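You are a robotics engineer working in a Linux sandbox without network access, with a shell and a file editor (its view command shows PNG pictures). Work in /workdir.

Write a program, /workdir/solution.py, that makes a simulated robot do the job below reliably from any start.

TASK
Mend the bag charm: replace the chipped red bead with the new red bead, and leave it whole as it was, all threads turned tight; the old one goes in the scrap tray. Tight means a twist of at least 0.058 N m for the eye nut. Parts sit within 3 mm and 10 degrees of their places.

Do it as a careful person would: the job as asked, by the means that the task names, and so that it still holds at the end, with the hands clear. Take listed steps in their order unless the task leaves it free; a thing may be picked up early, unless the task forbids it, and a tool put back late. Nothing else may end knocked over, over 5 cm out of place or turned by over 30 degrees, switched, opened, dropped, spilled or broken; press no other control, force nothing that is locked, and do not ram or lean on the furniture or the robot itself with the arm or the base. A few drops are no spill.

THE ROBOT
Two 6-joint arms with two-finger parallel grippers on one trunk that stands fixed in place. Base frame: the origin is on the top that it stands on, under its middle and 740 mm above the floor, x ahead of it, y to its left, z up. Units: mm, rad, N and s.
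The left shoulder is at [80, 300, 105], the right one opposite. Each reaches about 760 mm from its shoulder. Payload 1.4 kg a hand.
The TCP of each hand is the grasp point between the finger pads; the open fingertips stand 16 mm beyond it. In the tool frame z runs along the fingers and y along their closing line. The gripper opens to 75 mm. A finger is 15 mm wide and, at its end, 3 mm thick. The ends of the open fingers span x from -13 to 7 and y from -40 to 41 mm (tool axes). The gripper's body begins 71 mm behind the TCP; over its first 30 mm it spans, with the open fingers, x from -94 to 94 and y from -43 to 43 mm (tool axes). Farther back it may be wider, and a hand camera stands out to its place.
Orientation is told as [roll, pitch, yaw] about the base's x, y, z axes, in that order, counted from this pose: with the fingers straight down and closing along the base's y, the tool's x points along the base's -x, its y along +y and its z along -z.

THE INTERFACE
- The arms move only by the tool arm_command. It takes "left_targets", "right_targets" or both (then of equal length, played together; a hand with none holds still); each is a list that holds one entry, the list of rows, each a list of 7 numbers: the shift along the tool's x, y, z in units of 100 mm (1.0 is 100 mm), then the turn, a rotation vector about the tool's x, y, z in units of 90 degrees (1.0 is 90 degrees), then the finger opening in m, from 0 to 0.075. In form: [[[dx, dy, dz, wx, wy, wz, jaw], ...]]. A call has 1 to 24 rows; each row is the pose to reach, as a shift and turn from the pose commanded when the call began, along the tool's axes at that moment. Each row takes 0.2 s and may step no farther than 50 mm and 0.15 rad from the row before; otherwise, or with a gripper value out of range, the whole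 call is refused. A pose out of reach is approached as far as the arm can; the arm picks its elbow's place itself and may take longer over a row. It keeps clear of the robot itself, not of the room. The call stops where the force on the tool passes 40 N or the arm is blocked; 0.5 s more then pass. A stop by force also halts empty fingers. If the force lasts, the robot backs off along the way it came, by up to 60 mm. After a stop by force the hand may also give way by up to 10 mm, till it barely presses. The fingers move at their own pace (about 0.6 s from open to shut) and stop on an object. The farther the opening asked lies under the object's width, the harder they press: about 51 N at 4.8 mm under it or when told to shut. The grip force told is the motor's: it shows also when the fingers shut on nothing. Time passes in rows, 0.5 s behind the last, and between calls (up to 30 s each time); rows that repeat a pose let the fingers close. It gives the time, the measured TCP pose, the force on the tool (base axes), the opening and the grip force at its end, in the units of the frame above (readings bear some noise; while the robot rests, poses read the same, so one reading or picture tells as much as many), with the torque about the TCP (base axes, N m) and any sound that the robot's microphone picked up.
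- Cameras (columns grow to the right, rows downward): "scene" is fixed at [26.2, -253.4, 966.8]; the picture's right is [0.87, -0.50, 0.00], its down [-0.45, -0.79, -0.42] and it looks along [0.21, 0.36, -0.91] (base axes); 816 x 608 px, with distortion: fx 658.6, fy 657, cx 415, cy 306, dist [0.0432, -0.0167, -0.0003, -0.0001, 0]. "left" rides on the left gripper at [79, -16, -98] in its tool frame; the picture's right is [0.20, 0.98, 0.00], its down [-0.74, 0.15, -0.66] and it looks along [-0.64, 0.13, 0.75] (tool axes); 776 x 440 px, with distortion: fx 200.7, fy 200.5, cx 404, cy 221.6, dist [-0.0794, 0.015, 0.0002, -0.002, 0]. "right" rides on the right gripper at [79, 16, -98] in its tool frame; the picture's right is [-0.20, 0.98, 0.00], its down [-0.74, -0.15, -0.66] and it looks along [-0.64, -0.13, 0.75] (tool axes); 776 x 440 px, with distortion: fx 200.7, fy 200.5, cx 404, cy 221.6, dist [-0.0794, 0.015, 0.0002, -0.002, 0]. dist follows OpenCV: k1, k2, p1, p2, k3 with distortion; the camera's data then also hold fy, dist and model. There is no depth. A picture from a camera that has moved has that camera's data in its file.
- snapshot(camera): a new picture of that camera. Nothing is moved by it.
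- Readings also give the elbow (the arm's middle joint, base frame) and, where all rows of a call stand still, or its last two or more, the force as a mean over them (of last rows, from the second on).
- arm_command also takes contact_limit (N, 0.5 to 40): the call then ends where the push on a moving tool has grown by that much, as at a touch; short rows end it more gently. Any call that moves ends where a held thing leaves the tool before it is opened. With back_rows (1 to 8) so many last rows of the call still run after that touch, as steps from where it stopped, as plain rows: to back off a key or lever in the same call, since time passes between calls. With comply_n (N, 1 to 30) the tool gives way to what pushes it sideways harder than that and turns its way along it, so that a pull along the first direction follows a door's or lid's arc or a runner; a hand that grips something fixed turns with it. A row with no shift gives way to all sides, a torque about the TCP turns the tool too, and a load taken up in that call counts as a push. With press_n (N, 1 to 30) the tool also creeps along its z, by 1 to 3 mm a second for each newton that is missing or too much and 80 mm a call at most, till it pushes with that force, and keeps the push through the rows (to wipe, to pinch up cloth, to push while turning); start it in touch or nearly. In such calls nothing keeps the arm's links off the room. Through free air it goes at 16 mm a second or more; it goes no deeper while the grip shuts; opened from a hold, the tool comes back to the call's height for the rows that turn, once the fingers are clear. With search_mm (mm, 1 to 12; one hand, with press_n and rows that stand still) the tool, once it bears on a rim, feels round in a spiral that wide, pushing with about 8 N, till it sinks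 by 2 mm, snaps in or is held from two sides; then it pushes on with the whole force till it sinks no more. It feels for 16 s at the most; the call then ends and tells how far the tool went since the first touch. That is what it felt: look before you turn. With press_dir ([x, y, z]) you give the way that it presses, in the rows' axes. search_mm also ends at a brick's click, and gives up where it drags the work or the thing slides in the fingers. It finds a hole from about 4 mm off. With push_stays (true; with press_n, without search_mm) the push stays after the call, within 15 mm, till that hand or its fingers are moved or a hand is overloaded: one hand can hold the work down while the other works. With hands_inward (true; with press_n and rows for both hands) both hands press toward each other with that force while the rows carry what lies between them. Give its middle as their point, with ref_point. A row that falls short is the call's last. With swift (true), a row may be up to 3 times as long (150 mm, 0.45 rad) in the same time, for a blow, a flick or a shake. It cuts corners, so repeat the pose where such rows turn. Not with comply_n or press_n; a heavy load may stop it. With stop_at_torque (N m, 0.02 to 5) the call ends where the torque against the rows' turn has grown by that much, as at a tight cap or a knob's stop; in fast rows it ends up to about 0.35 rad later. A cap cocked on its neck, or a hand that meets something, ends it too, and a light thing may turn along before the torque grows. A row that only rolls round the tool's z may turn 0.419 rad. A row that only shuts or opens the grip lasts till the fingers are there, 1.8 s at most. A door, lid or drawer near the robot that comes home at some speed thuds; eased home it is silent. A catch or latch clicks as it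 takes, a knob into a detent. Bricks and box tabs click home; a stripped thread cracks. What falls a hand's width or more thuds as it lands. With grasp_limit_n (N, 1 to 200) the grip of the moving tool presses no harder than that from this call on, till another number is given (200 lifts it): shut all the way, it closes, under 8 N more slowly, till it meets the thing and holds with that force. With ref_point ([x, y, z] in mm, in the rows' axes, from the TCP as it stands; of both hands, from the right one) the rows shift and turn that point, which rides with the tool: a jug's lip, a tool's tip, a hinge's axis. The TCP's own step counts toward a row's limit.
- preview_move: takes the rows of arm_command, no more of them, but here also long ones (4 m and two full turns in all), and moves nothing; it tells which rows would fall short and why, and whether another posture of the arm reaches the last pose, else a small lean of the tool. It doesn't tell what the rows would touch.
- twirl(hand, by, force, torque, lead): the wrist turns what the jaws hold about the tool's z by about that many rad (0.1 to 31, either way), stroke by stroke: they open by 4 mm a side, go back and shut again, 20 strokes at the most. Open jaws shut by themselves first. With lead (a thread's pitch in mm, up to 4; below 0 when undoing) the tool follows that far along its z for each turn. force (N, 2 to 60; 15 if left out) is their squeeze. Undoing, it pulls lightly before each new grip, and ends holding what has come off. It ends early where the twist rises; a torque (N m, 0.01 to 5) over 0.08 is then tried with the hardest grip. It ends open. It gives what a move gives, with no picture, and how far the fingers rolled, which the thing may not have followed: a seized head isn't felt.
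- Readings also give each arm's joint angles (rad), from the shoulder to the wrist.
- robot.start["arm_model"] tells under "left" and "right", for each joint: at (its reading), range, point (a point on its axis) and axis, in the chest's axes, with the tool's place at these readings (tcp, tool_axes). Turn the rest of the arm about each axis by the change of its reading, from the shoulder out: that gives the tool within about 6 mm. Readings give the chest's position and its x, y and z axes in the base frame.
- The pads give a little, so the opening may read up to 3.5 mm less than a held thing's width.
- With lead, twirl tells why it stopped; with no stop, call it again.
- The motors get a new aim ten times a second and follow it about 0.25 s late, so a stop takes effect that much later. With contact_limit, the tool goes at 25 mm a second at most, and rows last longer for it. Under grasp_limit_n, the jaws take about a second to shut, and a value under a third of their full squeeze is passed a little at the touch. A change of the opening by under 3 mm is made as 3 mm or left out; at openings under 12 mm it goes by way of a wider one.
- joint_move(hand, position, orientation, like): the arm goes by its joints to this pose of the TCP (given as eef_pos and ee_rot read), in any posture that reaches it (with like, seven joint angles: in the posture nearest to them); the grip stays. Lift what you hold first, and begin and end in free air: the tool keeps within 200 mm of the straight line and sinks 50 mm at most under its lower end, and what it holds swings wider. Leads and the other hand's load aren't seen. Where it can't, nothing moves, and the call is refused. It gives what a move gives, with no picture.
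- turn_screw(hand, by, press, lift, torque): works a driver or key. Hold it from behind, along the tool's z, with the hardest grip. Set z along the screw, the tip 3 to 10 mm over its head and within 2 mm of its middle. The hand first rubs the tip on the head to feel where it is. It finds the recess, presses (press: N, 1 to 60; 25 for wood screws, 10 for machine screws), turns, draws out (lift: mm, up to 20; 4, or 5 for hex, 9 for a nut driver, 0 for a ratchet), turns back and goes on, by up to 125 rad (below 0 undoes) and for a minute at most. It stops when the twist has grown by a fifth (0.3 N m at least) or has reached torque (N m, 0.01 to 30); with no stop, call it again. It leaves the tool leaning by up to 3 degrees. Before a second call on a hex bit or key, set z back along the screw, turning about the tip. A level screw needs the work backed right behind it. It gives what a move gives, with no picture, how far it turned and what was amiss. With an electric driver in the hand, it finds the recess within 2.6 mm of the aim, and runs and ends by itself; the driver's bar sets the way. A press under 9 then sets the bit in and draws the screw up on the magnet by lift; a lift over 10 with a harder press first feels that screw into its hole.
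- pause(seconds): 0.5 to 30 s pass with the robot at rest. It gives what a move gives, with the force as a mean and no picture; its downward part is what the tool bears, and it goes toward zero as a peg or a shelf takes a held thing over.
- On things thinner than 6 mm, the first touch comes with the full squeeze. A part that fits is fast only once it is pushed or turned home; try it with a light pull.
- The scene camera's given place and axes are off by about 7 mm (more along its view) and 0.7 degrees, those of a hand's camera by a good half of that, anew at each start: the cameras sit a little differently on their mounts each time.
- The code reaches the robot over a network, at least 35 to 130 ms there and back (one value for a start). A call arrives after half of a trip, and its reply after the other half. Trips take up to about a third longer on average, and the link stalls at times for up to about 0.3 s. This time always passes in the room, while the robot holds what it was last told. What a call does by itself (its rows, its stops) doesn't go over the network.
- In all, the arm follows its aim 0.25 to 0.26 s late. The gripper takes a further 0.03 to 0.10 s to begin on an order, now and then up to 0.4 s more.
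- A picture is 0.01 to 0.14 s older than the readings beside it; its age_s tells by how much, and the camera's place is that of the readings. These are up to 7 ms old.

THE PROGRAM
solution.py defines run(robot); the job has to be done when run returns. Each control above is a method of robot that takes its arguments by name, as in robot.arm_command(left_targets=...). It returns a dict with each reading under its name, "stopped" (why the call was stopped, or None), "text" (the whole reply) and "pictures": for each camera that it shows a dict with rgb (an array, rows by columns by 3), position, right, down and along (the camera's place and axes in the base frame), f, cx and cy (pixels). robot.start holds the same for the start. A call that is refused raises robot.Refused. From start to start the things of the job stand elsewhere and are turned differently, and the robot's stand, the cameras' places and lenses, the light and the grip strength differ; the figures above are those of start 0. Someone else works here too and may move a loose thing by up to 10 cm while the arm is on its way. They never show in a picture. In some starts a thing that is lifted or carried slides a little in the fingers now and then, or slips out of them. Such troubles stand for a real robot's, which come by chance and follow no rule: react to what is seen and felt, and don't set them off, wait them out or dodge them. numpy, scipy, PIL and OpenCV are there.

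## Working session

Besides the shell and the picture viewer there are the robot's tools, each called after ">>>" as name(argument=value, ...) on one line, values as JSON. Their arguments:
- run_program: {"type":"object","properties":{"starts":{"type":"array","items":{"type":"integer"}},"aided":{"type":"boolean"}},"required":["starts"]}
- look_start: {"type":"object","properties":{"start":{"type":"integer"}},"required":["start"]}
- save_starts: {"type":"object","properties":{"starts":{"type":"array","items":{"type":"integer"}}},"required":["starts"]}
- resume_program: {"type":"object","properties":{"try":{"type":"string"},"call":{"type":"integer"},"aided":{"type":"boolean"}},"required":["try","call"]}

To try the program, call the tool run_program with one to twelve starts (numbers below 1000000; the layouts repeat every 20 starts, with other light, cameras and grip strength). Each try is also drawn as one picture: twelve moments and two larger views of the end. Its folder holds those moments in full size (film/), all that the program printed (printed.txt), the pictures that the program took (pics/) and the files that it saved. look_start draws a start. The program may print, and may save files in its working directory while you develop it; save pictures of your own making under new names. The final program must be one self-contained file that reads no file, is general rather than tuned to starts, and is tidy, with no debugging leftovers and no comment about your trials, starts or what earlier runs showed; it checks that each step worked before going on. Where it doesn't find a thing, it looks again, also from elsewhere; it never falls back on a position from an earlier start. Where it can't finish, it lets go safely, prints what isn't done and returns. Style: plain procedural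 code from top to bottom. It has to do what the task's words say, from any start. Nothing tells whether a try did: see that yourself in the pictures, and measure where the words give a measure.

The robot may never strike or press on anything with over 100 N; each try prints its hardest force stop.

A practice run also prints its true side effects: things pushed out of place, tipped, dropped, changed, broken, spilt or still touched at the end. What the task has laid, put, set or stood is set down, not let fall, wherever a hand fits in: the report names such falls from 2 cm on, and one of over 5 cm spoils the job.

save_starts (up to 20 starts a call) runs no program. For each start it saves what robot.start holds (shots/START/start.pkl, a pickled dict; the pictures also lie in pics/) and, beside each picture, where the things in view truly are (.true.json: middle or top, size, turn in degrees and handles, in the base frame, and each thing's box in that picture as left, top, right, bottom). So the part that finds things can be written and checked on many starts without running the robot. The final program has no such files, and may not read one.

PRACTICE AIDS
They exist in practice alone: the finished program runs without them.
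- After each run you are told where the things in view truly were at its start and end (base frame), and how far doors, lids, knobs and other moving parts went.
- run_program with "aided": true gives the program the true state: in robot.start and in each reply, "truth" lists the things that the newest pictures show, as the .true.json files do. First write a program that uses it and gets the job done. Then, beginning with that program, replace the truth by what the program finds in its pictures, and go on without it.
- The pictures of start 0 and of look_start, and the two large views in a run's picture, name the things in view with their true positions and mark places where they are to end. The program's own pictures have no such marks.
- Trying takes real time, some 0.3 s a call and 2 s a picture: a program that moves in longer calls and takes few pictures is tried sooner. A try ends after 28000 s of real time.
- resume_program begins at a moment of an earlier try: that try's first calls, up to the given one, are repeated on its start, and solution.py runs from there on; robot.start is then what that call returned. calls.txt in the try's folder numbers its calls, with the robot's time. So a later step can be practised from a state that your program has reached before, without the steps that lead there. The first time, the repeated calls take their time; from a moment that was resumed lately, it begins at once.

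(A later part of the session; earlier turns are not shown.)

```bash
cd /workdir; sed -n 1,420p dev/c2.py
```

```text
def charm_bodies():
    """The holder's block, the bar and what is on it."""
    standing = HOLDER[-2:] + KEPT_BEADS + [(lathe([(2.5, 33), (2.5, TIP)], 8), None)]
    return placed(standing, job["holder"], turn(UP * job["holder yaw"])) + threaded_bodies()


def see_tray(hand, name, cam):
    """Look for a tray in a picture and note where it stands."""
    length, width, height = TRAYS[name]
    like = bench_map(cam, "grey", height, hand_bodies(hand) + charm_bodies()[2:])
    for other, (middle, _) in job["trays"].items():
        if other != name:
            like[apart(BENCH, middle) < TRAYS[other][0] / 2] = -0.5
    middle, yaw, found = best_rectangle(like, length, width)
    say("TRAY", name, middle - job["holder"], round(yaw / DEG), found)  #DEV
    if found:
        job["trays"][name] = middle, yaw
    return found


def part_bodies(name, cam, p, R):
    """A part's shapes and, for a bead off the bar, the mouth of its hole where that faces the camera."""
    part = PARTS[name]
    facing = unit(cam["p"] - p) @ R[:, 2]
    off_bar = apart(p, job["holder"]) > 8 or p[2] + part["foot"] > TIP + 4
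    if name == "eye nut" or abs(facing) < 0.3 or not off_bar:
        return part["shapes"]
    return part["shapes"] + [(lathe([(2.9, np.sign(facing) * (part["foot"] - 0.3))], 16), "hole")]


def fit_part(name, cam, p, R, spread, hidden, axes=np.eye(3), size_doubt=0.015):
    """Refine a part's pose in a picture. spread: the doubt in mm along, and in degrees about, the given axes.

    Gives the pose and the share of its outline that the picture bears out.
    """
    shapes, hidden = part_bodies(name, cam, p, R), seen_from(cam, blank(hidden))
    spread = np.array(spread) * [1, 1, 1, DEG, DEG, DEG]

    def at(x):
        return p + axes @ (x * spread)[:3], turn(axes @ (x * spread)[3:6]) @ R

    def scene(x):
        middle, frame = at(x[:6])
        return [(cam, seen_from(cam, placed(shapes, middle, frame * (1 + size_doubt * x[6]))) + hidden)]

    def place(x):
        return pixels(cam, (at(x[:6])[0] - cam["p"]) @ cam["R"])

    x = np.zeros(7)
    if ((p - cam["p"]) @ cam["R"])[2] < 40:
        return p, R, 0.0
    slope = np.stack([place(0.01 * e) - place(x) for e in np.eye(7)], 1) / 0.01
    span = int(np.clip(2 * np.linalg.norm(slope), 3, 20))
    x += np.linalg.pinv(slope) @ best_shift(cam, scene(x)[0][1], span)[0]
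    x, _, matches = fit_outlines(scene, x, [4, 3, 2, 1.5, 1.5])
    dev_fit(name, np.r_[x[:6] * spread / [1, 1, 1, DEG, DEG, DEG], x[6] * size_doubt * 100], matches)  #DEV
    enough = sum(matched for matched, _ in matches.values()) >= 15
    return *at(x[:6]), enough * matched_share(matches, 0, range(len(shapes)))


def stands_out(name, cam, p, R, hidden):
    """How much more of the part's colour the picture has within its outline than just round it."""
    shapes = placed(PARTS[name]["shapes"], p, R)
    like, free = likeness(cam["image"], shapes[0][1]), uncovered(cam, hidden)
    whole = 1 - uncovered(cam, shapes)
    inside = free * (1 - uncovered(cam, shapes[:1]))
    around = free * (cv2.dilate(whole, np.ones((11, 11))) - cv2.dilate(whole, np.ones((5, 5))))
    return (like * inside).sum() / (inside.sum() + 1) - (like * around).sum() / (around.sum() + 1)


def ring_yaw(cam, middle):
    """Which way the plane of the upright nut's eye runs."""
    brass = cv2.GaussianBlur(likeness(cam["image"], "brass"), (0, 0), 0.8)
    a = np.linspace(-0.6, np.pi + 0.6, 30)[:, None]
    shifts = np.stack(np.mgrid[-3:4, -3:4], -1).reshape(-1, 1, 2)

    def score(yaw):
        points = middle + 8.35 * (np.cos(a) * heading(yaw) + np.sin(a) * UP)
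        places = pixels(cam, (points - cam["p"]) @ cam["R"])
        length = np.linalg.norm(np.gradient(places, axis=0), axis=1)
        return ((sample(brass, places + shifts) - 0.4) @ length).max()

    return max(np.arange(0, 180, 6) * DEG, key=score)


def upright(R):
    return R[2, 2] > np.cos(18 * DEG)


def depth_below(name, R):
    """How far a part reaches below its grip point when it is turned like this."""
    return -min((points @ R[2]).min() for points, _ in PARTS[name]["shapes"])


def resting(name, R, cam, ray):
    """Where a part rests that is turned like this and whose waist is seen along this ray."""
    waist = -PARTS[name]["waist"] * R[:, 2]
    height = TRAY_FLOOR + depth_below(name, R) + waist[2]
    return cam["p"] + ray * (height - cam["p"][2]) / ray[2] - waist


def patches(cam, name, hidden):
    """Sight lines to the patches on the bench that have the part's colour and about its size."""
    points, colour = PARTS[name]["shapes"][0]
    area = 0.8 * np.ptp(points[:, 0]) * np.ptp(points[:, 2])
    like = likeness(cam["image"], colour) * uncovered(cam, hidden)
    rays = []
    for least in (0.5, 0.9):
        mask = cv2.morphologyEx(np.uint8(like > least), cv2.MORPH_OPEN, np.ones((3, 3)))
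        _, _, stats, middles = cv2.connectedComponentsWithStats(mask)
        for count, middle in zip(stats[1:, cv2.CC_STAT_AREA], middles[1:]):
            own = sight_line(cam, middle)
            ray = cam["R"] @ own
            if count < 12 or ray[2] > -0.25 or any(np.linalg.norm(ray - other) < 0.025 for other in rays):
                continue
            place = resting(name, np.eye(3), cam, ray)
            size = count * (np.linalg.norm(place - cam["p"]) / cam["f"]) ** 2 * own[2] ** 3
            if 0.3 < size / area < 3.5 and place[0] < job["holder"][0] + 245:
                rays.append(ray)
    return rays


def fit_any_way(name, cam, ray, hidden):
    """The pose, standing or lying, that best explains a patch, and the share of its outline that is borne out."""
    p = resting(name, np.eye(3), cam, ray)
    R = turn(UP * ring_yaw(cam, p)) if name == "eye nut" else np.eye(3)
    standing = fit_part(name, cam, p, R, [5, 5, 2.5, 1, 1, 25], hidden)
    if standing[2] > 0.85:
        return standing
    leans, rolls = ((90,), (-35, 0, 35)) if name == "eye nut" else ((30, 50, 70, 90), (0,))
    ways = [Rotation.from_euler("ZXZ", (yaw, lean, roll), degrees=True).as_matrix()
            for yaw in range(0, 360, 20) for lean in leans for roll in rolls]
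    screens = seen_from(cam, blank(hidden))

    def promise(R):
        p = resting(name, R, cam, ray)
        return -best_shift(cam, seen_from(cam, placed(part_bodies(name, cam, p, R), p, R)) + screens, 7)[1]

    fits = [fit_part(name, cam, resting(name, R, cam, ray), R, [4, 4, 2.5, 10, 10, 10], hidden)
            for R in sorted(ways, key=promise)[:5]]
    p, R, share = max(fits, key=lambda fit: fit[2])
    if name != "eye nut" and R[2, 2] < 0:
        R = R * [1, -1, -1]
    return (p, R, share) if share > standing[2] + 0.08 and not upright(R) else standing


def see_loose(hand, name, cam):
    """Look for a part on the bench or in a tray, near its known place if it has one, and note how it rests."""
    hidden = hand_bodies(hand)
    others = [body for other, (p, R) in job["loose"].items() if other != name
              for body in placed(PARTS[other]["shapes"], p, 1.15 * R)]
    least = 0.3 if name == "chipped bead" else 0.55
    last = job["last seen"].get(name, job["holder"])
    fits = []
    if name in job["loose"]:
        p, R = job["loose"][name]
        if name == "eye nut" and upright(R):
            R = turn(UP * ring_yaw(cam, p))
        fits.append(fit_part(name, cam, p, R, [3, 3, 1.2] + ([1, 1, 15] if upright(R) else [6, 6, 6]), hidden))
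    if not fits or fits[0][2] < least + 0.15:
        places = [(resting(name, np.eye(3), cam, ray), ray) for ray in patches(cam, name, hidden + others + charm_bodies())]
        places = [(apart(p, last), ray) for p, ray in places if all(apart(p, wrong) > 15 for wrong in job["ruled out"])]
        fits += [fit_any_way(name, cam, ray, hidden) for way, ray in sorted(places, key=lambda place: place[0])[:4]
                 if way < 130 or name not in job["loose"]]
    for p, R, share in sorted(fits, key=lambda fit: -fit[2]):
        say("CAND", name, p - job["holder"], R[:, 2], round(share, 2), round(stands_out(name, cam, p, R, hidden), 2))  #DEV
        if share > least and stands_out(name, cam, p, R, hidden) > 0.25:
            job["loose"][name], job["last seen"][name] = (p, R), p
            say("LOOSE", name, p - job["holder"], R[:, 2], round(share, 2))  #DEV
            return True
    return False


def see_held(hand, cam):
    """Note how the part sits in the fingers, in which it may have slid or swung."""
    held = arms[hand]["held"]
    p, R = pose(hand)
    fingers, axes = placed(finger_shapes(opening(hand)), p, R), turn(UP * hand_yaw(hand))

    def fit(swung, spread):
        frame = turn(R[:, 1] * swung * DEG) @ R @ held["R"]
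        return fit_part(held["name"], cam, p + R @ held["p"], frame, spread, fingers, axes, 0.06)

    middle, frame, share = fit(0, [2, 0.5, 3, 1, 2, 1])
    if share < 0.65 and held["name"] != "chipped bead":
        other = max((fit(swung, [3, 0.5, 5, 1, 6, 1]) for swung in (0, -18, 18, -36, 36)), key=lambda found: found[2])
        if other[2] > share + 0.15:
            middle, frame, share = other
    if share > 0.5:
        held.update(p=R.T @ (middle - p), R=R.T @ frame)
    say("HELD", held["name"], held["p"], (R @ held["R"])[:2, 2] / DEG, round(share, 2), opening(hand))  #DEV


def see_nut(cam):
    """Note the height of the nut on the bar and which way its eye is turned."""
    p = on_bar(job["nut height"])
    R = turn(UP * ring_yaw(cam, p))
    p, R, share = fit_part("eye nut", cam, p, R, [0.5, 0.5, 1.5, 1.5, 1.5, 8], hand_bodies("left"))
    if share > 0.4:
        job["nut height"], job["nut yaw"] = p[2], yaw_of(R[:, 0])
    say("NUT z %.2f yaw %.0f share %.2f" % (p[2], yaw_of(R[:, 0]) / DEG, share))  #DEV
    return share > 0.4


def bar_rise(hand, cam):
    """How far the bar has come up out of its socket."""
    beads = placed(KEPT_BEADS, job["holder"], np.eye(3)) + threaded_bodies()
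    hidden = seen_from(cam, hand_bodies(hand))

    def scene(x):
        return [(cam, seen_from(cam, placed(beads, x * [0.8, 0.8, 5], np.eye(3))) + hidden)]

    fits = [fit_outlines(scene, [0, 0, start], [5, 3, 2, 1.5]) for start in (0, 1, 2)]
    x, _, matches = max(fits, key=lambda fit: matched_share(fit[2], 0, range(len(beads))))
    say("RISE", x * [0.8, 0.8, 5], round(matched_share(matches, 0, range(len(beads))), 2))  #DEV
    return 5 * x[2]


# ---------------------------------------------------------------- moving about

# Boxes round the fingertips, the fingers, the gripper's body and its camera: lower and upper corners, tool axes.
HAND_BOXES = np.array([[(-17, -24, 0), (9, 24, 16)], [(-36, -32, -20), (14, 32, 0)], [(-56, -43, -71), (22, 43, -20)],
                       [(-94, -43, -110), (94, 43, -71)], [(55, -42, -125), (105, 42, -75)]], float)


def clearance(hand, p, R):
    """The least distance from the hand, and what it holds, to the charm."""
    held = arms[hand]["held"]
    top = TIP if "eye nut" in job["loose"] or held and held["name"] == "eye nut" else TIP + 24
    core = (np.array([on_bar(z) for z in np.linspace(10, top - 12, 15)]) - p) @ R
    gaps = np.maximum(HAND_BOXES[:, :1] - core, core - HAND_BOXES[:, 1:]).clip(0)
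    least = np.linalg.norm(gaps, axis=2).min()
    if held:
        foot = held["p"] - held["R"][:, 2] * (PARTS[held["name"]]["foot"] - 10)
        least = min(least, np.linalg.norm(core - foot, axis=1).min() - 10)
    return least - 12


def passable(hand, p, R):
    """The pose, raised until it is clear of the charm and leant outward as far as the wrist needs."""
    outward = np.cross(heading(bearing(hand, p)), UP)
    for _ in range(15):
        while clearance(hand, p, R) < 9:
            p = p + 3 * UP
        if as_read(hand, p, R)[3] > 1 * DEG:
            break
        R = turn(outward * 3 * DEG) @ R
    return p, R


def travel(hand, p, R, **options):
    """Go to a pose: up, across and down, over the charm and what lies on the bench."""
    for _ in range(3):
        p0, R0 = pose(hand)
        spin = turn_of(R @ R0.T)
        way = []
        for share in np.linspace(0, 1, 2 + int(max(apart(p, p0), 200 * np.linalg.norm(spin)) / 25)):
            at = p0 + (p - p0) * share
            way.append(passable(hand, level(at) + max(at[2], 80) * UP, turn(spin * share) @ R0))
        heights = [at[2] for at, _ in way]
        goals = [(level(at) + max(heights[max(k - 1, 0):k + 2]) * UP, axes) for k, (at, axes) in enumerate(way)]
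        why = move(hand, goals + [(p, R)], rest=1, **options)
        if np.linalg.norm(pose(hand)[0] - p) < 12:
            return
        say("TRAVEL SHORT", why, pose(hand)[0] - p)  #DEV
    raise RuntimeError(f"the {hand} hand cannot get where it has to go ({why})")


def rest(hand):
    side = 1 if hand == "left" else -1
    place = np.array([300, side * 380, 150.0])
    if np.linalg.norm(pose(hand)[0] - place) > 15:
        travel(hand, place, attitude(-side * 10 * DEG, 16 * DEG))


def make_room(hand):
    rest("right" if hand == "left" else "left")


def rise(hand, by, pace=12):
    p, R = pose(hand)
    move(hand, [(p + by * UP, R)], pace=pace)


def hand_yaw(hand):
    return yaw_of(np.cross(pose(hand)[1][:, 1], UP))


def grip_pose(name, point, yaw):
    R = attitude(yaw, PARTS[name]["tilt"])
    return point - R @ PARTS[name]["grip"], R


def upright_tilt(hand):
    """The hand's tilt at which the held part stands upright."""
    axis = arms[hand]["held"]["R"][:, 2]
    return np.arctan2(-axis[0], -axis[2])


def carry_pose(hand, point, yaw):
    """The pose in which the held part stands upright at a point."""
    held = arms[hand]["held"]
    R = attitude(yaw, upright_tilt(hand))
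    R = turn(np.cross(R @ held["R"][:, 2], UP)) @ R
    return point - R @ held["p"], R


def obstacles(name):
    """Points along what a fingertip could land on: the holder's plate, the trays' rims and the other parts."""
    edge = np.linspace(-0.5, 0.5, 30)
    square = np.concatenate([np.c_[u, v, 0 * edge] for side in (-0.5, 0.5)
                             for u, v in ((edge, side + 0 * edge), (side + 0 * edge, edge))])
    frames = [(job["holder"], job["holder yaw"], (80, 120, 0))] + [(*at, TRAYS[tray]) for tray, at in job["trays"].items()]
    points = [middle + (square * size) @ turn(UP * yaw).T for middle, yaw, size in frames]
    points += [p + lathe([(PARTS[other]["girth"] / 2, 0)], 16) for other, (p, _) in job["loose"].items() if other != name]
    return np.concatenate(points)


def best_attitude(hand, name, point, grip, wishes):
    """Of some (cost, yaw, tilt) for work at a point on the bench, the cheapest that is clear and within reach.

    The headings that have been tried in vain count as dearer.
    """
    around = obstacles(name) - point

    def goals(yaw, tilt):
        R = attitude(yaw, tilt)
        return [(point - R @ grip + z * UP, R) for z in (55, -5)]

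    def cost(wish):
        price, yaw, tilt = wish
        crowding = (abs(around @ turn(UP * yaw))[:, :2] < [11, PARTS[name]["girth"] / 2 + 13]).all(1).sum()
        return (price + max(0, abs(yaw - bearing(hand, point)) - 40 * DEG) + 0.2 * crowding
                + 0.15 * max(0, 20 - clearance(hand, *goals(yaw, tilt)[1]))
                + sum(max(0, 1 - abs(yaw - tried) / (40 * DEG)) for tried in job["tried in vain"]))

    for _, yaw, tilt in sorted(wishes, key=cost):
        poses = goals(yaw, tilt)
        if all(clearance(hand, *goal) > -4 and as_read(hand, *goal)[3] > 4 * DEG for goal in poses) and in_reach(hand, poses):
            job["heading"] = yaw
            return attitude(yaw, tilt)
    raise RuntimeError(f"the {hand} hand cannot reach the place of the {name}")


def headings(hand, point):
    return bearing(hand, point) + np.arange(-96, 97, 8) * DEG


def facing_cost(yaw, point):
    """A hand that faces the holder keeps it in view."""
    return 0.5 * abs(wrap(yaw - yaw_of(job["holder"] - point)))


def plan_grip(hand, name):
    """The hand's attitude for taking a loose part: a lying one so that tilting the hand will stand it up."""
    part, (p, R) = PARTS[name], job["loose"][name]
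    if upright(R):
        wishes = [(3 * more + (4 * abs(wrap(yaw - yaw_of(R[:, 0]), np.pi)) if name == "eye nut" else facing_cost(yaw, p)),
                   yaw, part["tilt"] + more) for yaw in headings(hand, p) for more in (0, 10 * DEG)]
        return best_attitude(hand, name, p, part["grip"], wishes)
    wishes = []
    for yaw in headings(hand, p):
        ahead, aside, up = R[:, 2] @ turn(UP * yaw)
        for tilt in np.linspace(-LOW_TILT, LOW_TILT, 11):
            needed = tilt + np.arctan2(ahead, up)
            left_over = max(0, abs(needed if name == "eye nut" else wrap(needed, np.pi)) - LOW_TILT)
            wishes.append((3 * left_over + 6 * abs(aside) + 0.3 * abs(tilt - 10 * DEG), yaw, tilt))
    return best_attitude(hand, name, taken_at(name)[0], taken_at(name)[1], wishes)


def taken_at(name):
    """The point at which a loose part is taken, its place in the tool, and the part's width there."""
    part, (p, R) = PARTS[name], job["loose"][name]
    if upright(R):
        return p, part["grip"], part["width"]
    return p - part["waist"] * R[:, 2], np.array([1, 0, 12.5]), part["girth"]


def wide(name):
    """An opening that passes round the part."""
    return 35 if name == "eye nut" else PARTS[name]["width"] + 14


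def shut_on(hand, name, point, R=np.eye(3), width=None):
    """Shut the fingers on a part that has this pose; true if they hold it."""
    width = width or PARTS[name]["width"]
    set_jaw(hand, 0)
    if opening(hand) > width + 2:
        show(hand, "slow shut")  #DEV
        send(hand, [read_pose(hand)], rest=2)
    show(hand, "shut " + name)  #DEV
    if not max(1.3, width - (7 if name == "chipped bead" else 4.2)) < opening(hand) < width + 2:
        set_jaw(hand, wide(name))
        return False
    p, axes = pose(hand)
    if name == "eye nut" and upright(R):
        R = turn(UP * hand_yaw(hand))
    if name != "eye nut" and R[:, 2] @ axes[:, 2] > 0:
        R = R * [1, -1, -1]
    arms[hand]["held"] = dict(name=name, p=axes.T @ (point - p) * [1, 0, 1], R=axes.T @ R, width=opening(hand),
                              straight=upright(R))
    return True


def let_go(hand):
    name = arms[hand]["held"]["name"]
    arms[hand]["held"] = None
    set_jaw(hand, wide(name))


def lower_to_touch(hand, depth):
    """Go down in short steps, by depth at most, until the hand is borne; then ease off again."""
    heights = [pose(hand)[0][2]]
    aim, R = pose(hand)
    while heights[0] - heights[-1] < depth and len(heights) < depth:
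        if move(hand, [(level(aim) + (heights[-1] - 2) * UP, R)]) == "out of reach":
            break
        heights.append(pose(hand)[0][2])
```

```bash
cd /workdir; sed -n 420,910p dev/c2.py
```

```text
        heights.append(pose(hand)[0][2])
        if len(heights) > 3 and heights[-4] - heights[-1] < 2:
            say("TOUCH", np.array(heights), job["reading"][hand + "_ft_force"])  #DEV
            move(hand, [(pose(hand)[0] + 4 * UP, R)])
            return
    raise RuntimeError(f"the {hand} hand finds nothing to set its part on")


# ---------------------------------------------------------------- work on the bench

def survey():
    """Set up both cameras, and find the holder, the trays and the new bead."""
    views = [(265, 270, 35), (230, 250, 50), (300, 300, 45), (240, 330, 20), (330, 250, 65)]
    holder_known = False
    for hand, side, tray in zip(HANDS, (1, -1), TRAYS):
        lens_known = False
        for x, y, yaw in views:
            move(hand, [(np.array([x, side * y, 170.0]), attitude(-side * yaw * DEG, 14 * DEG))], rest=1)
            cam = picture(hand)
            lens_known = lens_known or fit_lens_to_fingers(hand, cam)
            if not lens_known:
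                continue
            if not holder_known:
                like = bench_map(mounted(cam, hand, *pose(hand)), "teal", 7, hand_bodies(hand))
                job["holder"], job["holder yaw"], _ = best_rectangle(like, 80, 120)
            cam = look(hand)
            holder_known = holder_known or cam["fixed"]
            if cam["fixed"] and see_tray(hand, tray, cam):
                break
        else:
            raise RuntimeError(f"the charm's holder or the {tray} is not to be seen")
    see_loose("right", "new bead", cam)


def base_distance(hand, point):
    return apart(point, arms[hand]["points"][0])


def look_down_on(hand, point, swerve=0.0):
    make_room(hand)
    travel(hand, *passable(hand, level(point) + 120 * UP, attitude(bearing(hand, point) + swerve, 14 * DEG)), jaw=60)
    return look(hand)


def search(name):
    """Find a part that is not where it was: on the bar, or else view by view on the bench."""
    last = job["last seen"].get(name, job["holder"])
    swerve = (0, 30, -30)[job["setbacks"] % 3] * DEG
    if name in job["last seen"] and apart(last, job["holder"]) < 30 and sits_on_bar(name, swerve):
        job["threaded"].append(name)
        return
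    spots = [np.array([x, y, 0.0]) for x in (130, 270, 410) for y in range(-540, 541, 180)]
    for spot in [last] + sorted(spots, key=lambda spot: apart(spot, last)):
        hand = min(HANDS, key=lambda hand: base_distance(hand, spot) - 120 * (hand == PARTS[name]["hand"]))
        if not 190 < base_distance(hand, spot) < 520:
            continue
        cam = look_down_on(hand, spot, swerve)
        for other in list(job["loose"]):
            see_loose(hand, other, cam)
        if see_loose(hand, name, cam):
            return
    job["ruled out"] = []
    raise RuntimeError(f"the {name} is nowhere to be seen")


def pick_up(name):
    """Take a part that rests on the bench or in a tray, following it if it has been moved."""
    place = job["loose"][name][0]
    hand = min(HANDS, key=lambda hand: max(base_distance(hand, place) - 520 * (hand == PARTS[name]["hand"]), 0))
    if base_distance(hand, place) > 520:
        hand = min(HANDS, key=lambda hand: base_distance(hand, place))
    make_room(hand)
    misses = 0
    for _ in range(6):
        R = plan_grip(hand, name)
        planned = job["loose"][name]

        def goal(height):
            point, grip, _ = taken_at(name)
            return point - R @ grip + height * UP, R

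        def as_planned(within):
            p, axes = job["loose"][name]
            return apart(p, planned[0]) < within and abs(axes[:, 2] @ planned[1][:, 2]) > np.cos(14 * DEG)

        travel(hand, *goal(50), jaw=wide(name))
        if not see_loose(hand, name, look(hand)):
            misses += 1
            job["tried in vain"].append(job["heading"])
            if misses == 2:
                break
            continue
        if not as_planned(20):
            continue
        planned = job["loose"][name]
        move(hand, [goal(40), goal(4)], pace=14, rest=1)
        if not see_loose(hand, name, picture(hand)) or not as_planned(8):
            job["tried in vain"].append(job["heading"])
            continue
        settle(hand, *goal(0), within=0.9, tries=3)
        if shut_on(hand, name, *job["loose"][name], taken_at(name)[2]):
            place, _ = job["loose"].pop(name)
            if name == "new bead":
                job.setdefault("bead's stand", level(place))
            rise(hand, 45)
            see_held(hand, picture(hand))
            return
        job["tried in vain"].append(job["heading"])
    job["ruled out"].append(job["loose"].pop(name)[0])
    raise RuntimeError(f"the {name} could not be picked up where it was seen")


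def free_spot(hand, tray):
    """Where a part is to stand: in a tray or, with none given, where the new bead was taken from."""
    if tray is None:
        return job["bead's stand"]
    middle, yaw = job["trays"][tray]
    if tray == "scrap tray":
        return middle
    length, width = np.array(TRAYS[tray][:2]) / 2 - 30
    spots = [middle + turn(UP * yaw) @ [u, v, 0]
             for u in np.linspace(-length, length, 9) for v in np.linspace(-width, width, 14)]
    return min(spots, key=lambda spot: apart(spot, job["holder"]) + 5 * max(0, 215 - base_distance(hand, spot))
               + sum(10 * max(0, 55 - apart(spot, p)) for p, _ in job["loose"].values()))


def put_down(hand, tray):
    """Set the held part down, as nearly upright as the hand can, and see where it has come to rest."""
    held = arms[hand]["held"]
    name = held["name"]
    see_held(hand, picture(hand))

    def goal(height):
        return spot + (TRAY_FLOOR + depth_below(name, R @ held["R"]) + height) * UP - R @ held["p"], R

    for _ in range(4):
        spot, wanted = free_spot(hand, tray), upright_tilt(hand)
        tilts = np.unique(np.clip(np.r_[wanted, np.linspace(-LOW_TILT, LOW_TILT, 11)], -LOW_TILT, LOW_TILT))
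        wishes = [(5 * abs(tilt - wanted) + facing_cost(yaw, spot), yaw, tilt) for yaw in headings(hand, spot) for tilt in tilts]
        R = best_attitude(hand, name, spot + (TRAY_FLOOR + PARTS[name]["foot"]) * UP, held["p"], wishes)
        travel(hand, *goal(60))
        cam = look(hand)
        see_held(hand, cam)
        if tray is None:
            break
        before = job["trays"][tray][0]
        for other in [other for other, (p, _) in job["loose"].items() if apart(p, spot) < 150]:
            see_loose(hand, other, cam)
        if not see_tray(hand, tray, cam):
            job["tried in vain"].append(job["heading"])
        elif apart(job["trays"][tray][0], before) < 12 and all(apart(p, spot) > 35 for p, _ in job["loose"].values()):
            spot = spot + job["trays"][tray][0] - before
            break
    else:
        raise RuntimeError(f"no free place in the {tray} is to be seen")
    move(hand, [goal(7)], pace=15, rest=1)
    see_held(hand, look(hand))
    lower_to_touch(hand, 22)
    say("PUT", name, held_point(hand) - job["holder"], pose(hand)[1] @ held["R"][:, 2])  #DEV
    if held_point(hand)[2] - depth_below(name, pose(hand)[1] @ held["R"]) > TRAY_FLOOR + 12:
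        rise(hand, 30)
        raise RuntimeError(f"something is in the way of the {name}")
    job["loose"][name] = held_point(hand), turn(UP * hand_yaw(hand))
    let_go(hand)
    rise(hand, 45)
    if not see_loose(hand, name, look(hand)):
        del job["loose"][name]


def in_tray(name, tray):
    middle, yaw = job["trays"][tray]
    return (abs((job["loose"][name][0] - middle) @ turn(UP * yaw))[:2] < np.array(TRAYS[tray][:2]) / 2 - 4).all()


# ---------------------------------------------------------------- work on the bar

def above_bar(hand, name, swerve=0.0):
    """Bring the open hand over a part's seat, and look."""
    make_room(hand)
    height = 186 if name == "eye nut" else TIP + 16
    travel(hand, *grip_pose(name, on_bar(height), bearing(hand, job["holder"]) + swerve), jaw=wide(name))
    return look(hand)


def seen_at_seat(hand, name, cam):
    """Whether the picture shows the part in its place on the bar."""
    seat, hidden = PARTS[name]["seat"], hand_bodies(hand)
    R = turn(UP * ring_yaw(cam, on_bar(seat + 2))) if name == "eye nut" else np.eye(3)
    p, R, share = fit_part(name, cam, on_bar(seat), R, [0.7, 0.7, 3, 1, 1, 8], hidden)
    say("SEATED", name, p - on_bar(seat), round(share, 2), round(stands_out(name, cam, p, R, hidden), 2))  #DEV
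    if name == "eye nut" and share > 0.4:
        job["nut height"] = p[2]
    return (share > 0.4 and stands_out(name, cam, p, R, hidden) > 0.3
            and -3 < p[2] - seat < (7 if name == "eye nut" else 3))


def sits_on_bar(name, swerve):
    hand = PARTS[name]["hand"]
    return seen_at_seat(hand, name, above_bar(hand, name, swerve))


def draw_off(hand, first):
    """Lift the held part off the bar, stage by stage; false, with the part lowered again, if the bar comes along."""
    name = arms[hand]["held"]["name"]
    start, R = pose(hand)
    for lift in [first] + [10] * 12:
        move(hand, [(level(start) + (pose(hand)[0][2] + lift) * UP, R)], pace=5)
        say("LIFTED", pose(hand)[0] - start)  #DEV
        if bar_rise(hand, look(hand, steady=False)) > np.clip(0.4 * (pose(hand)[0] - start)[2], 1.8, 3.5):
            break
        if held_point(hand)[2] - PARTS[name]["foot"] > TIP + 4:
            job["threaded"].remove(name)
            return True
    move(hand, [(start, R)], pace=4)
    return False


def take_off(name):
    """Take the topmost bead off the bar."""
    hand, seat = PARTS[name]["hand"], on_bar(PARTS[name]["seat"])
    above_bar(hand, name)
    for _ in range(3):
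        goal = grip_pose(name, seat, bearing(hand, job["holder"]))
        move(hand, [goal], pace=12)
        look(hand)
        settle(hand, *goal, within=0.8, tries=4)
        if shut_on(hand, name, seat):
            if draw_off(hand, 10):
                return
            let_go(hand)
    raise RuntimeError(f"the {name} does not come off the bar")


def over_tip(hand):
    """Bring the held part's hole down over the tip of the bar."""
    held = arms[hand]["held"]
    name, yaw = held["name"], bearing(hand, job["holder"])
    foot = PARTS[name]["foot"]
    travel(hand, *carry_pose(hand, on_bar(TIP + foot + 10), yaw))
    see_held(hand, look(hand))
    for ahead, aside in ((0, 0), (0, 0), (2.5, 0), (-2.5, 0), (0, 2.5), (0, -2.5)):
        aim = on_bar(TIP + foot) + turn(UP * yaw) @ [ahead, aside, 0]
        for _ in range(3):
            if abs(upright_tilt(hand) - PARTS[name]["tilt"]) > 14 * DEG:
                raise RuntimeError(f"the {name} has swung in the fingers")
            settle(hand, *carry_pose(hand, aim + 4 * UP, yaw), within=0.8, tries=3)
            see_held(hand, look(hand))
            if apart(held_point(hand), aim) < 0.9:
                break
        off = held_point(hand) - aim  #DEV
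        move(hand, [carry_pose(hand, aim - 6 * UP, yaw)], pace=2)
        say("PUSH", name, (ahead, aside), off, held_point(hand) - aim, job["reading"][hand + "_ft_force"])  #DEV
        if held_point(hand)[2] < aim[2] - 2.3:
            job["threaded"].append(name)
            return
        # The part rests on the tip, and its height there tells how far along the line of sight it sits.
        cam = look(hand, steady=False)
        see_held(hand, cam)
        ray = unit(held_point(hand) - cam["p"])
        say("ON TIP", held_point(hand) - aim, ray)  #DEV
        held["p"] += pose(hand)[1].T @ ray * np.clip((aim[2] - held_point(hand)[2]) / ray[2], -4, 4)
        rise(hand, 12, pace=4)
    raise RuntimeError(f"the {name} does not go onto the bar")


def thread(hand):
    """Carry the held bead down the bar to its seat, and leave it there."""
    name = arms[hand]["held"]["name"]
    seat = PARTS[name]["seat"]
    over_tip(hand)
    yaw = hand_yaw(hand)
    for _ in range(3):
        move(hand, [carry_pose(hand, on_bar(seat), yaw)], pace=5, contact_limit=12)
        say("SEAT", held_point(hand) - on_bar(seat), job["reading"][hand + "_ft_force"])  #DEV
        if held_point(hand)[2] < seat + 2:
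            break
    let_go(hand)
    move(hand, [grip_pose(name, on_bar(TIP + 16), yaw)], pace=12)
    if not seen_at_seat(hand, name, look(hand)):
        raise RuntimeError(f"the {name} is not to be seen at its seat")


# ---------------------------------------------------------------- the eye nut

def swing_ends():
    """The two headings between which the left hand can swing round the nut."""
    middle = bearing("left", job["holder"])
    ends = []
    for side in (-1, 1):
        yaws = middle + side * np.arange(70, 49, -2) * DEG
        fits = [yaw for yaw in yaws if as_read("left", *grip_pose("eye nut", on_bar(166), yaw))[3] > 1.5 * DEG]
        ends.append(fits[0] if fits else yaws[-1])
    return ends


def swing(height, yaw, step=14 * DEG, **options):
    """Turn the left hand round the bar to a heading, with its grip at this height."""
    start = hand_yaw("left")
    yaws = np.linspace(start, yaw, 2 + int(abs(yaw - start) / step))[1:]
    return move("left", [grip_pose("eye nut", on_bar(height), a) for a in yaws], pace=40, **options)


def approach_nut():
    """Look at the charm from three sides, which teaches the arm's errors, and note how the nut sits."""
    above_bar("left", "eye nut")
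    middle = bearing("left", job["holder"])
    seen = False
    for yaw in (middle + 55 * DEG, middle, middle - 55 * DEG):
        swing(184, yaw, step=25 * DEG)
        seen = see_nut(look("left")) or seen
    if not seen:
        raise RuntimeError("the eye nut is not to be seen on the bar")


def grip_nut(sense):
    """Take the eye flat, as far back as can be for a stroke in this sense (1 undoes, -1 tightens).

    An eye that lags behind the fingers is turned on by them as they shut. Gives the heading at the stroke's end.
    """
    start, end = swing_ends()[::sense]
    lag = np.pi - abs(end - start) + 12 * DEG
    for _ in range(5):
        yaw = start + sense * max((sense * (job["nut yaw"] - start) + lag) % np.pi - lag, 0)
        swing(job["nut height"], yaw, step=25 * DEG, jaw=wide("eye nut"))
        expected = job["nut yaw"]
        see_nut(look("left"))
        if abs(wrap(job["nut yaw"] - expected, np.pi)) > 20 * DEG:
            continue
        settle("left", *grip_pose("eye nut", on_bar(job["nut height"]), yaw), within=1.2, tries=3)
        if shut_on("left", "eye nut", on_bar(job["nut height"])):
            return end
        job["nut yaw"] += sense * 10 * DEG
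    raise RuntimeError("the eye nut cannot be gripped")


def stroke(end, **options):
    """Turn the gripped nut toward a heading; true if a rising twist has stopped it."""
    why = swing(job["nut height"], end, **options)
    job["nut yaw"] = hand_yaw("left")
    show("left", "turned")  #DEV
    return "torque" in (why or "")


def unscrew_nut():
    """Turn the eye nut off its thread and lift it clear."""
    approach_nut()
    for count in range(30):
        stroke(grip_nut(1))
        if (job["nut height"] > PARTS["eye nut"]["seat"] + 1.5 or count > 9) and draw_off("left", 7):
            return
        let_go("left")
    raise RuntimeError("the eye nut does not come off")


def twist():
    """The twist about the bar that the left wrist feels, its own friction included."""
    return -np.dot(job["reading"]["left_torque"], read_pose("left")[1][:, 2]) / np.cos(PARTS["eye nut"]["tilt"])


def tighten_nut():
    """Run the eye nut down its thread, stroke by stroke, until it takes the twist asked for."""
    if arms["left"]["held"]:
        job["nut height"], end = held_point("left")[2], swing_ends()[0]
    else:
        approach_nut()
        end = grip_nut(-1)
    friction = []
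    for _ in range(36):
        before = hand_yaw("left")
        stopped = stroke(end, stop_at_torque=TIGHT)
        if not stopped:
            friction.append(twist())
        elif before - hand_yaw("left") < 15 * DEG:
            stroke(hand_yaw("left") - 8 * DEG)
            felt = twist() - np.median(friction or [0.03])
            if felt > 0.8 * TIGHT:
                break
        if not stopped or hand_yaw("left") - end < 20 * DEG:
            let_go("left")
            end = grip_nut(-1)
    else:
        raise RuntimeError("the eye nut does not come tight")
    let_go("left")
    if see_nut(look("left")) and job["nut height"] > PARTS["eye nut"]["seat"] + 1.8:
        unscrew_nut()
        raise RuntimeError("the eye nut jammed above its seat")
    print(f"The eye nut is down on its seat and took a twist of {felt:.2f} N m.")


# ---------------------------------------------------------------- the job

def busy_hand():
    return next((hand for hand in HANDS if arms[hand]["held"]), None)


def deliver(hand, goal):
    """Take the held part to its goal or, where it has to be gripped anew first, to a place to stand on."""
    held = arms[hand]["held"]
    if goal == "scrap tray":
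        put_down(hand, goal)
    elif goal != "bar" or not held["straight"] or hand not in ("left", PARTS[held["name"]]["hand"]):
        put_down(hand, "sorting tray" if hand == "left" else None)
    elif held["name"] == "eye nut":
        over_tip(hand)
    else:
        thread(hand)


def regroup(name):
    """After a setback: let go of a part that is on the bar and have it looked for; have a held one gripped anew."""
    hand = busy_hand()
    job["setbacks"] += 1
    if name in job["threaded"]:
        if hand:
            let_go(hand)
        job["threaded"].remove(name)
        job["last seen"][name] = on_bar(PARTS[name]["seat"])
    elif hand:
        arms[hand]["held"]["straight"] = False
        job["tried in vain"].append(job["heading"])


def bring(name, goal):
    """Get a part from wherever it is onto the "bar", into the "scrap tray" or just "aside"."""
    job.update({"setbacks": 0, "tried in vain": [], "ruled out": []})
    for _ in range(40):
        try:
            if name in job["threaded"] and goal == "bar":
                return tighten_nut() if name == "eye nut" else None
            if name in job["threaded"]:
                unscrew_nut() if name == "eye nut" else take_off(name)
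            elif busy_hand():
                deliver(busy_hand(), goal)
            elif name not in job["loose"]:
                search(name)
            elif goal == "aside" or goal != "bar" and in_tray(name, goal):
                return
            else:
                pick_up(name)
        except (RuntimeError, job["robot"].Refused) as trouble:
            print(f"Setback: {trouble}.")
            say("SETBACK", trouble)  #DEV
            regroup(name)
            if job["setbacks"] > 9:
                break
    raise RuntimeError(f"the {name} could not be brought to its place")


def stand_down():
    """Set down whatever is still held, and take both hands away."""
    for hand in sorted(HANDS, key=lambda hand: not arms[hand]["held"]):
        try:
            rest(hand)
            if arms[hand]["held"]:
                rise(hand, 45 - held_point(hand)[2], pace=20)
                lower_to_touch(hand, 60)
                let_go(hand)
                rise(hand, 100)
        except (RuntimeError, job["robot"].Refused) as trouble:
            print(f"While clearing away: {trouble}.")


def check_scrap():
    """Look once more whether the chipped bead lies in the scrap tray, and fetch it back if not."""
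    if not see_loose("right", "chipped bead", look_down_on("right", job["loose"]["chipped bead"][0])):
        del job["loose"]["chipped bead"]
    bring("chipped bead", "scrap tray")


def run(robot):
    robot = Proxy(robot)  #DEV
    job.update({"robot": robot, "reading": robot.start, "trays": {}, "loose": {}, "last seen": {}, "ruled out": [],
                "threaded": ["chipped bead", "spacer", "cream bead", "eye nut"], "heading": 0.0,
                "nut height": PARTS["eye nut"]["seat"], "nut yaw": 0.0})
    for hand in HANDS:
        set_up_arm(hand)
    steps = [("eye nut", "aside"), ("cream bead", "aside"), ("spacer", "aside"), ("chipped bead", "scrap tray"),
             ("new bead", "bar"), ("spacer", "bar"), ("cream bead", "bar"), ("eye nut", "bar")]
    try:
        survey()
        while steps:
            bring(*steps[0])
            steps.pop(0)
            checkpoint(str(len(steps)))  #DEV
        check_scrap()
        print("The charm is mended, and the chipped bead lies in the scrap tray.")
    except (RuntimeError, robot.Refused) as trouble:
        print(f"Stopped: {trouble}. Not done:", "; ".join(f"{name} -> {goal}" for name, goal in steps) or "the last check")
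    if "holder" in job:
        stand_down()
    dump()  #DEV
```

```bash
cd /workdir; cat dev/devtools.py; echo ------; cat dev/lg.py; echo ------; cat dev/mont.py; echo -----; cat dev/ev1.py; echo ------; cat dev/ev1r.py; echo -----; cat dev/x_drop.py; ls runs | tail -30; df -h /workdir | tail -1
```

```text
# ---------------------------------------------------------------- DEV
import pickle, time
np.set_printoptions(precision=2, suppress=True, linewidth=220)
DEVLOG = []
DEV = dict(n=0, verbose=1, save=1, fits=0)
import sys
OUT = [None]
def say(*a):
    if OUT[0] is None: OUT[0] = open('say.txt', 'w')
    print('[%6.1f c%d]' % (job['reading'].get('t', 0), job['robot'].n if 'robot' in job else 0), *a, file=OUT[0], flush=True)
def show(hand, tag=''):
    r = job['reading']; p, R = pose(hand)
    yaw = np.degrees(np.arctan2(R[1, 1], R[0, 1])) - 90
    say(tag, hand[0], 'p', (p - job.get('holder', 0)).round(1), 'yaw %.1f tilt %.1f' % (yaw, np.degrees(np.arcsin(-R[2, 0]))), 'F', r[hand + '_ft_force'], 'T', r[hand + '_torque'], 'w', r[hand + '_gripper_width'], r[hand + '_gripper_force'], r['stopped'] or '')
def dev_call(hand, reply):
    DEV['n'] = job['robot'].n
    extra = [l for l in reply['text'].split('\n') if not l.startswith(('t:', 'left', 'right', 'chest', 'head'))]
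    extra += [l for l in reply['text'].split('\n') if 'out of reach' in l]
    if extra or reply['stopped']: say('TEXT', extra, reply['stopped'])
    if DEV['verbose'] > 1: show(hand, '  .')
def dev_picture(hand, cam):
    DEV['n'] = job['robot'].n
    import copy
    DEVLOG.append(dict(n=DEV['n'], hand=hand, cam={k: v for k, v in cam.items() if k != 'rgb'}, png=cv2.imencode('.png', cam['rgb'])[1],
        job=copy.deepcopy({k: v for k, v in job.items() if k not in ('robot', 'last_fit', 'reading', 'views')}), arms=copy.deepcopy(arms),
        reading={k: v for k, v in job['reading'].items() if k not in ('pictures', 'text')}))
def overlay(k=4, pad=14):
    views, lines, edges, matched = job['last_fit']; out = []
    for v, (cam, _) in enumerate(views):
        L = [(l, e, m) for l, e, m in zip(lines, edges, matched) if l['view'] == v]
        if not L: continue
        pts = np.concatenate([l['places'] for l, _, _ in L]); lo = np.maximum(pts.min(0).astype(int) - pad, 0); hi = pts.max(0).astype(int) + pad
        kk = min(8, 520 / (hi - lo).max())
        im = cv2.resize(np.ascontiguousarray(cam['rgb'][lo[1]:hi[1], lo[0]:hi[0]]), None, fx=kk, fy=kk, interpolation=cv2.INTER_CUBIC)
        for l, e, m in L:
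            for u, w, g in zip(l['places'], e[1], m):
                cv2.circle(im, tuple(np.round((u - lo + 0.5) * kk - 0.5).astype(int)), 1, (0, 255, 0) if g else (0, 0, 255) if w == 0 else (255, 0, 255), -1)
        o = np.zeros((520, max(im.shape[1], 200), 3), np.uint8); o[:im.shape[0], :im.shape[1]] = im[:520][::-1, ::-1]; out.append(o)
    return np.hstack(out)
def dev_fit(tag, x, matches):
    if DEV['verbose']: say('FIT', tag, np.array(x), ' '.join('%d.%d:%d/%d' % (*k, *v) for k, v in matches.items()) if not tag.startswith('look') else '%s %.2f' % (tuple(int(v) for v in matches.get((0, 0), (0, 0))), matched_share(matches, 0, range(1, 10))))
    if DEV['save'] and matches:
        DEV['fits'] += 1
        cv2.imwrite('fit_%04d_%03d_%s.jpg' % (DEV['n'], DEV['fits'], tag.replace(' ', '_')), overlay()[:, :, ::-1])
def dump():
    pickle.dump(DEVLOG, open('log.pkl', 'wb'))
CALLS = []
class Proxy:
    def __init__(self, robot, n=0):
        self.robot, self.start, self.Refused, self.n = robot, robot.start, robot.Refused, n
    def __getattr__(self, name):
        def call(**kw):
            self.n += 1
            r = getattr(self.robot, name)(**kw)
            CALLS.append((self.n, name, kw, {k: v for k, v in r.items() if k not in ('pictures',)}))
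            return r
        return call
def checkpoint(tag, **extra):
    n = job['robot'].n
    pickle.dump((dict((k, v) for k, v in job.items() if k not in ('robot', 'last_fit', 'views')), arms, extra), open('state_%d.pkl' % n, 'wb'))
    say('CHECKPOINT', tag, n)
def reload(robot, run, n):
    j, a, extra = pickle.load(open('/workdir/runs/%s/state_%d.pkl' % (run, n), 'rb'))
    job.update(j, robot=Proxy(robot, n)); arms.update(a)
    return extra
def dump():
    pickle.dump(DEVLOG, open('log.pkl', 'wb')); pickle.dump(CALLS, open('calls.pkl', 'wb'))
------
import pickle,cv2,numpy as np,sys,copy
from mont import mont
exec(open('/workdir/dev/c1.py').read()); exec(open('/workdir/dev/devtools.py').read()); exec(open('/workdir/dev/c2.py').read()); OUT[0]=sys.stdout; DEV['save']=0
def loadlog(run): return pickle.load(open(f'/workdir/runs/{run}/log.pkl','rb'))
def restore(e):
    job.clear(); job.update(copy.deepcopy(e['job'])); job['reading']=e['reading']; job.setdefault('holder yaw',job.get('holder_yaw')); job.setdefault('last seen',{k:v[0] for k,v in job['loose'].items()}); job.setdefault('ruled out',[]); arms.clear(); arms.update(copy.deepcopy(e['arms']))
    cam=dict(e['cam']); cam['rgb']=cv2.imdecode(e['png'],1); cam['image']=balanced(cam['rgb'])
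    return mounted(cam,e['hand'],*pose(e['hand']))
def cropat(cam,P,half=(45,55),k=4):
    u=pixels(cam,(P-cam['p'])@cam['R'])
    im=cv2.getRectSubPix(cam['rgb'],(2*half[0],2*half[1]),(float(u[0]),float(u[1])))
    return cv2.resize(np.ascontiguousarray(im[::-1,::-1]),None,fx=k,fy=k,interpolation=cv2.INTER_CUBIC)
def strip(run,ns,path,z=150,half=(40,50),k=4,cols=5,hand=None):
    ims=[]
    for e in loadlog(run):
        if (ns is None or e['n'] in ns) and (hand is None or e['hand']==hand) and 'holder' in e['job']:
            cam=restore(e); im=cropat(cam,job['holder']+z*UP if np.isscalar(z) else z(e),half,k); cv2.putText(im,'%d%s'%(e['n'],e['hand'][0]),(3,18),0,.6,(0,255,0),2); ims.append(im)
    mont(ims,cols,path)

def fixed(e):
    """restore and redo the look"""
    cam=restore(e); global picture
    old=picture; picture=lambda h: cam
    v=DEV['verbose']; DEV['verbose']=0
    try: return look(e['hand'],steady=not arms[e['hand']]['held'])
    finally: picture=old; DEV['verbose']=v
------
import sys,cv2,numpy as np
def mont(ims,cols,path):
    h=max(i.shape[0] for i in ims); w=max(i.shape[1] for i in ims)
    rows=(len(ims)+cols-1)//cols
    out=np.zeros((rows*h,cols*w,3),np.uint8)
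    for k,i in enumerate(ims):
        out[k//cols*h:k//cols*h+i.shape[0],k%cols*w:k%cols*w+i.shape[1]]=i
    cv2.imwrite(path,out[:,:,::-1])
if __name__=='__main__':
    mont([cv2.imread(f)[:,:,::-1] for f in sys.argv[3:]],int(sys.argv[2]),sys.argv[1])
-----
import sys,glob,time,os
os.environ['OMP_NUM_THREADS']='1'
sys.path.insert(0,'/workdir/dev')
exec(open('/workdir/dev/lg.py').read())
cv2.setNumThreads(1)
from multiprocessing import Pool
def say(*a): pass
def one(run):
    out=[]; L=loadlog(run)
    for k,e in enumerate(L):
        if 'holder' not in e['job'] or (not e['job']['loose']) or e['arms'][e['hand']]['held'] and k%3: continue
        if 'eye nut' in e['job']['threaded'] or len(e['job']['loose'])<=1 and k%6: continue
        if len(e['job']['loose'])==1 and k%6: continue
        cam=fixed(e); hand=e['hand']; known=dict(job['loose'])
        for name in ('eye nut','spacer','cream bead','new bead','chipped bead'):
            if name=='chipped bead' and name not in known: continue
            hidden=hand_bodies(hand)
            others=[b for o,(p,R) in known.items() if o!=name for b in placed(PARTS[o]['shapes'],p,1.15*R)]
            t=time.time(); hit=False
            for ray in patches(cam,name,hidden+others+charm_bodies())[:6]:
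                p,R,share=fit_any_way(name,cam,ray,hidden)
                d=apart(p,known[name][0]) if name in known else 999
                hit|=d<15
                out.append((run,e['n'],name,d,share,stands_out(name,cam,p,R,hidden),np.degrees(np.arccos(min(1,R[2,2]))),np.linalg.norm(p-cam['p']),p-job['holder']))
            if name in known and not hit:
                q=(known[name][0]-cam['p'])@cam['R']
                if q[2]>.5*np.linalg.norm(q) and np.linalg.norm(q)<300:
                    u=pixels(cam,q)
                    if 15<u[0]<760 and 15<u[1]<425 and uncovered(cam,hidden+charm_bodies())[int(u[1]),int(u[0])]: out.append((run,e['n'],name,-1,0,0,0,np.linalg.norm(q),known[name][0]-job['holder']))
    return out
runs=[os.path.basename(d) for d in sorted(glob.glob('/workdir/runs/022_start*'))]+['020_start25','020_start27']
with Pool(os.cpu_count()) as P: res=sum(P.map(one,runs),[])
pickle.dump(res,open('/tmp/ev1.pkl','wb'))
------
import pickle,numpy as np
np.set_printoptions(precision=2,suppress=True,linewidth=200)
res=pickle.load(open('/tmp/ev1.pkl','rb'))
for name in ('eye nut','spacer','cream bead','new bead','chipped bead'):
    R=[r for r in res if r[2]==name]
    T=np.array([r[4:8] for r in R if 0<=r[3]<15]); F=[r for r in R if r[3]>=15]; M=[r for r in R if r[3]<0]
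    near=T[T[:,3]<230]
    print(name,'true',len(T),'missed',len(M),'false',len(F))
    print('  near share',np.percentile(near[:,0],[0,5,25,50]),'out',np.percentile(near[:,1],[0,5,25,50]),'lying',(near[:,2]>18).sum(),'/',len(near),' far share',np.percentile(T[T[:,3]>=230][:,0],[5,25,50]),'lying',(T[T[:,3]>=230][:,2]>18).sum())
    least=.3 if name=='chipped bead' else .55
    P=[r for r in F if r[4]>least and r[5]>.25]
    print('  false accepted',len(P))
    for r in P[::max(1,len(P)//6)]: print('    ',r[0][-2:],r[1],np.array(r[4:8]),r[8].round())
    for r in M[::max(1,len(M)//3)]: print('   miss',r[0][-2:],r[1],round(r[7]),r[8].round())
-----


TRUE = {}
def note_truth(reply):
    things = reply.get("truth", []) or []
    for t in (things.get("things", []) if isinstance(things, dict) else things):
        if "centre" in t:
            key = t["name"]
            if key == "brass spacer bead" and abs(t["centre"][2] - 83) < 2: continue
            TRUE[key] = t
NAMES = {"eye nut": "eye nut", "cream bead": "cream bead", "spacer": "brass spacer bead", "chipped bead": "chipped red bead", "new bead": "red bead"}
def drop(name, tray, rng):
    hand = PARTS[name]["hand"]
    see_held(hand, picture(hand))
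    a = held_point(hand); b = job["trays"][tray][0] + 80 * UP
    share = rng.uniform(0.1, 0.7)
    at = a + (b - a) * share
    if name == "new bead": at = a + [0, 0, rng.uniform(0, 60)]
    R = pose(hand)[1]
    goal = at - R @ arms[hand]["held"]["p"]
    while clearance(hand, goal, R) < 5: goal[2] += 3
    travel(hand, goal, R)
    at = held_point(hand)
    send(hand, [(read_pose(hand)[0] + unit(level(b - a)) * 30, read_pose(hand)[1])], jaw=wide(name), pace=10)
    arms[hand]["held"] = None
    r = job["robot"].pause(seconds=4); take_reading(r)
    say("DROPPED", name, at - job["holder"], r["text"].split("\n")[-1][:80])
def run(robot):
    robot = Proxy(robot)
    job.update(robot=robot, reading=robot.start, trays={}, loose={}, threaded=["chipped bead", "spacer", "cream bead", "eye nut"])
    rng = np.random.default_rng(int(abs(robot.start["left_eef_pos"][2] * 1000 + robot.start["right_eef_pos"][0] * 10)))
    note_truth(robot.start)
    try:
        survey(); rest("right"); unscrew_nut(); drop("eye nut", "sorting tray", rng)
        for name in ("cream bead", "spacer"):
            take_off(name); drop(name, "sorting tray", rng)
        rest("left"); take_off("chipped bead"); drop("chipped bead", "scrap tray", rng)
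        if pick_up("new bead"): drop("new bead", "scrap tray", rng)
        rest("right")
        checkpoint("dropped")
        for cam in ("scene", "left", "right"): note_truth(robot.snapshot(camera=cam))
        origin = level(np.array(TRUE["charm bar"]["centre"]))
        for hand, side in zip(HANDS, (1, -1)):
            for x, y in ((170, 150), (300, 100), (400, 200), (300, 350)):
                p = np.array([x, side * y, 200.0])
                travel(hand, p, attitude(bearing(hand, p), 10 * DEG), jaw=75)
                job["tag"] = "far"; look(hand); note_truth(CALLS[-1][3])
            for name, key in NAMES.items():
                p = np.array(TRUE[key]["centre"]) - origin + job["holder"]
                if (p[1] > job["holder"][1] - 20) != (hand == "left"): continue
                say("TRUTH", name, p - job["holder"], TRUE[key].get("yaw"), TRUE[key].get("tilt"), TRUE[key].get("foot_top_z"))
                if not 150 < apart(p, arms[hand]["points"][0]) < 560 or not 0 < p[2] < 40 or p[0] > job["holder"][0] + 220: continue
                for dy, tilt in ((0, 20), (40, 0)):
                    g = p + 60 * UP; R = attitude(bearing(hand, p) + dy * DEG, tilt * DEG)
                    while clearance(hand, g, R) < 9: g[2] += 5
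                    try: travel(hand, g, R, jaw=45)
                    except RuntimeError as e: say(e); continue
                    job["tag"] = (name, p); look(hand)
            rest(hand)
    except RuntimeError as e:
        print(e)
    finally:
        dump()
017_start4
017_start5
017_start7
018_start20
018_start25
019_start20
019_start25
019_start27
019_start29
020_start20
020_start25
020_start27
020_start29
021_start27
022_start21
022_start22
022_start23
022_start24
022_start26
022_start28
022_start30
022_start31
022_start32
022_start33
022_start34
022_start35
023_start41
023_start43
023_start46
023_start53
/dev/vda        252G  4.6G   77G   6% /
```

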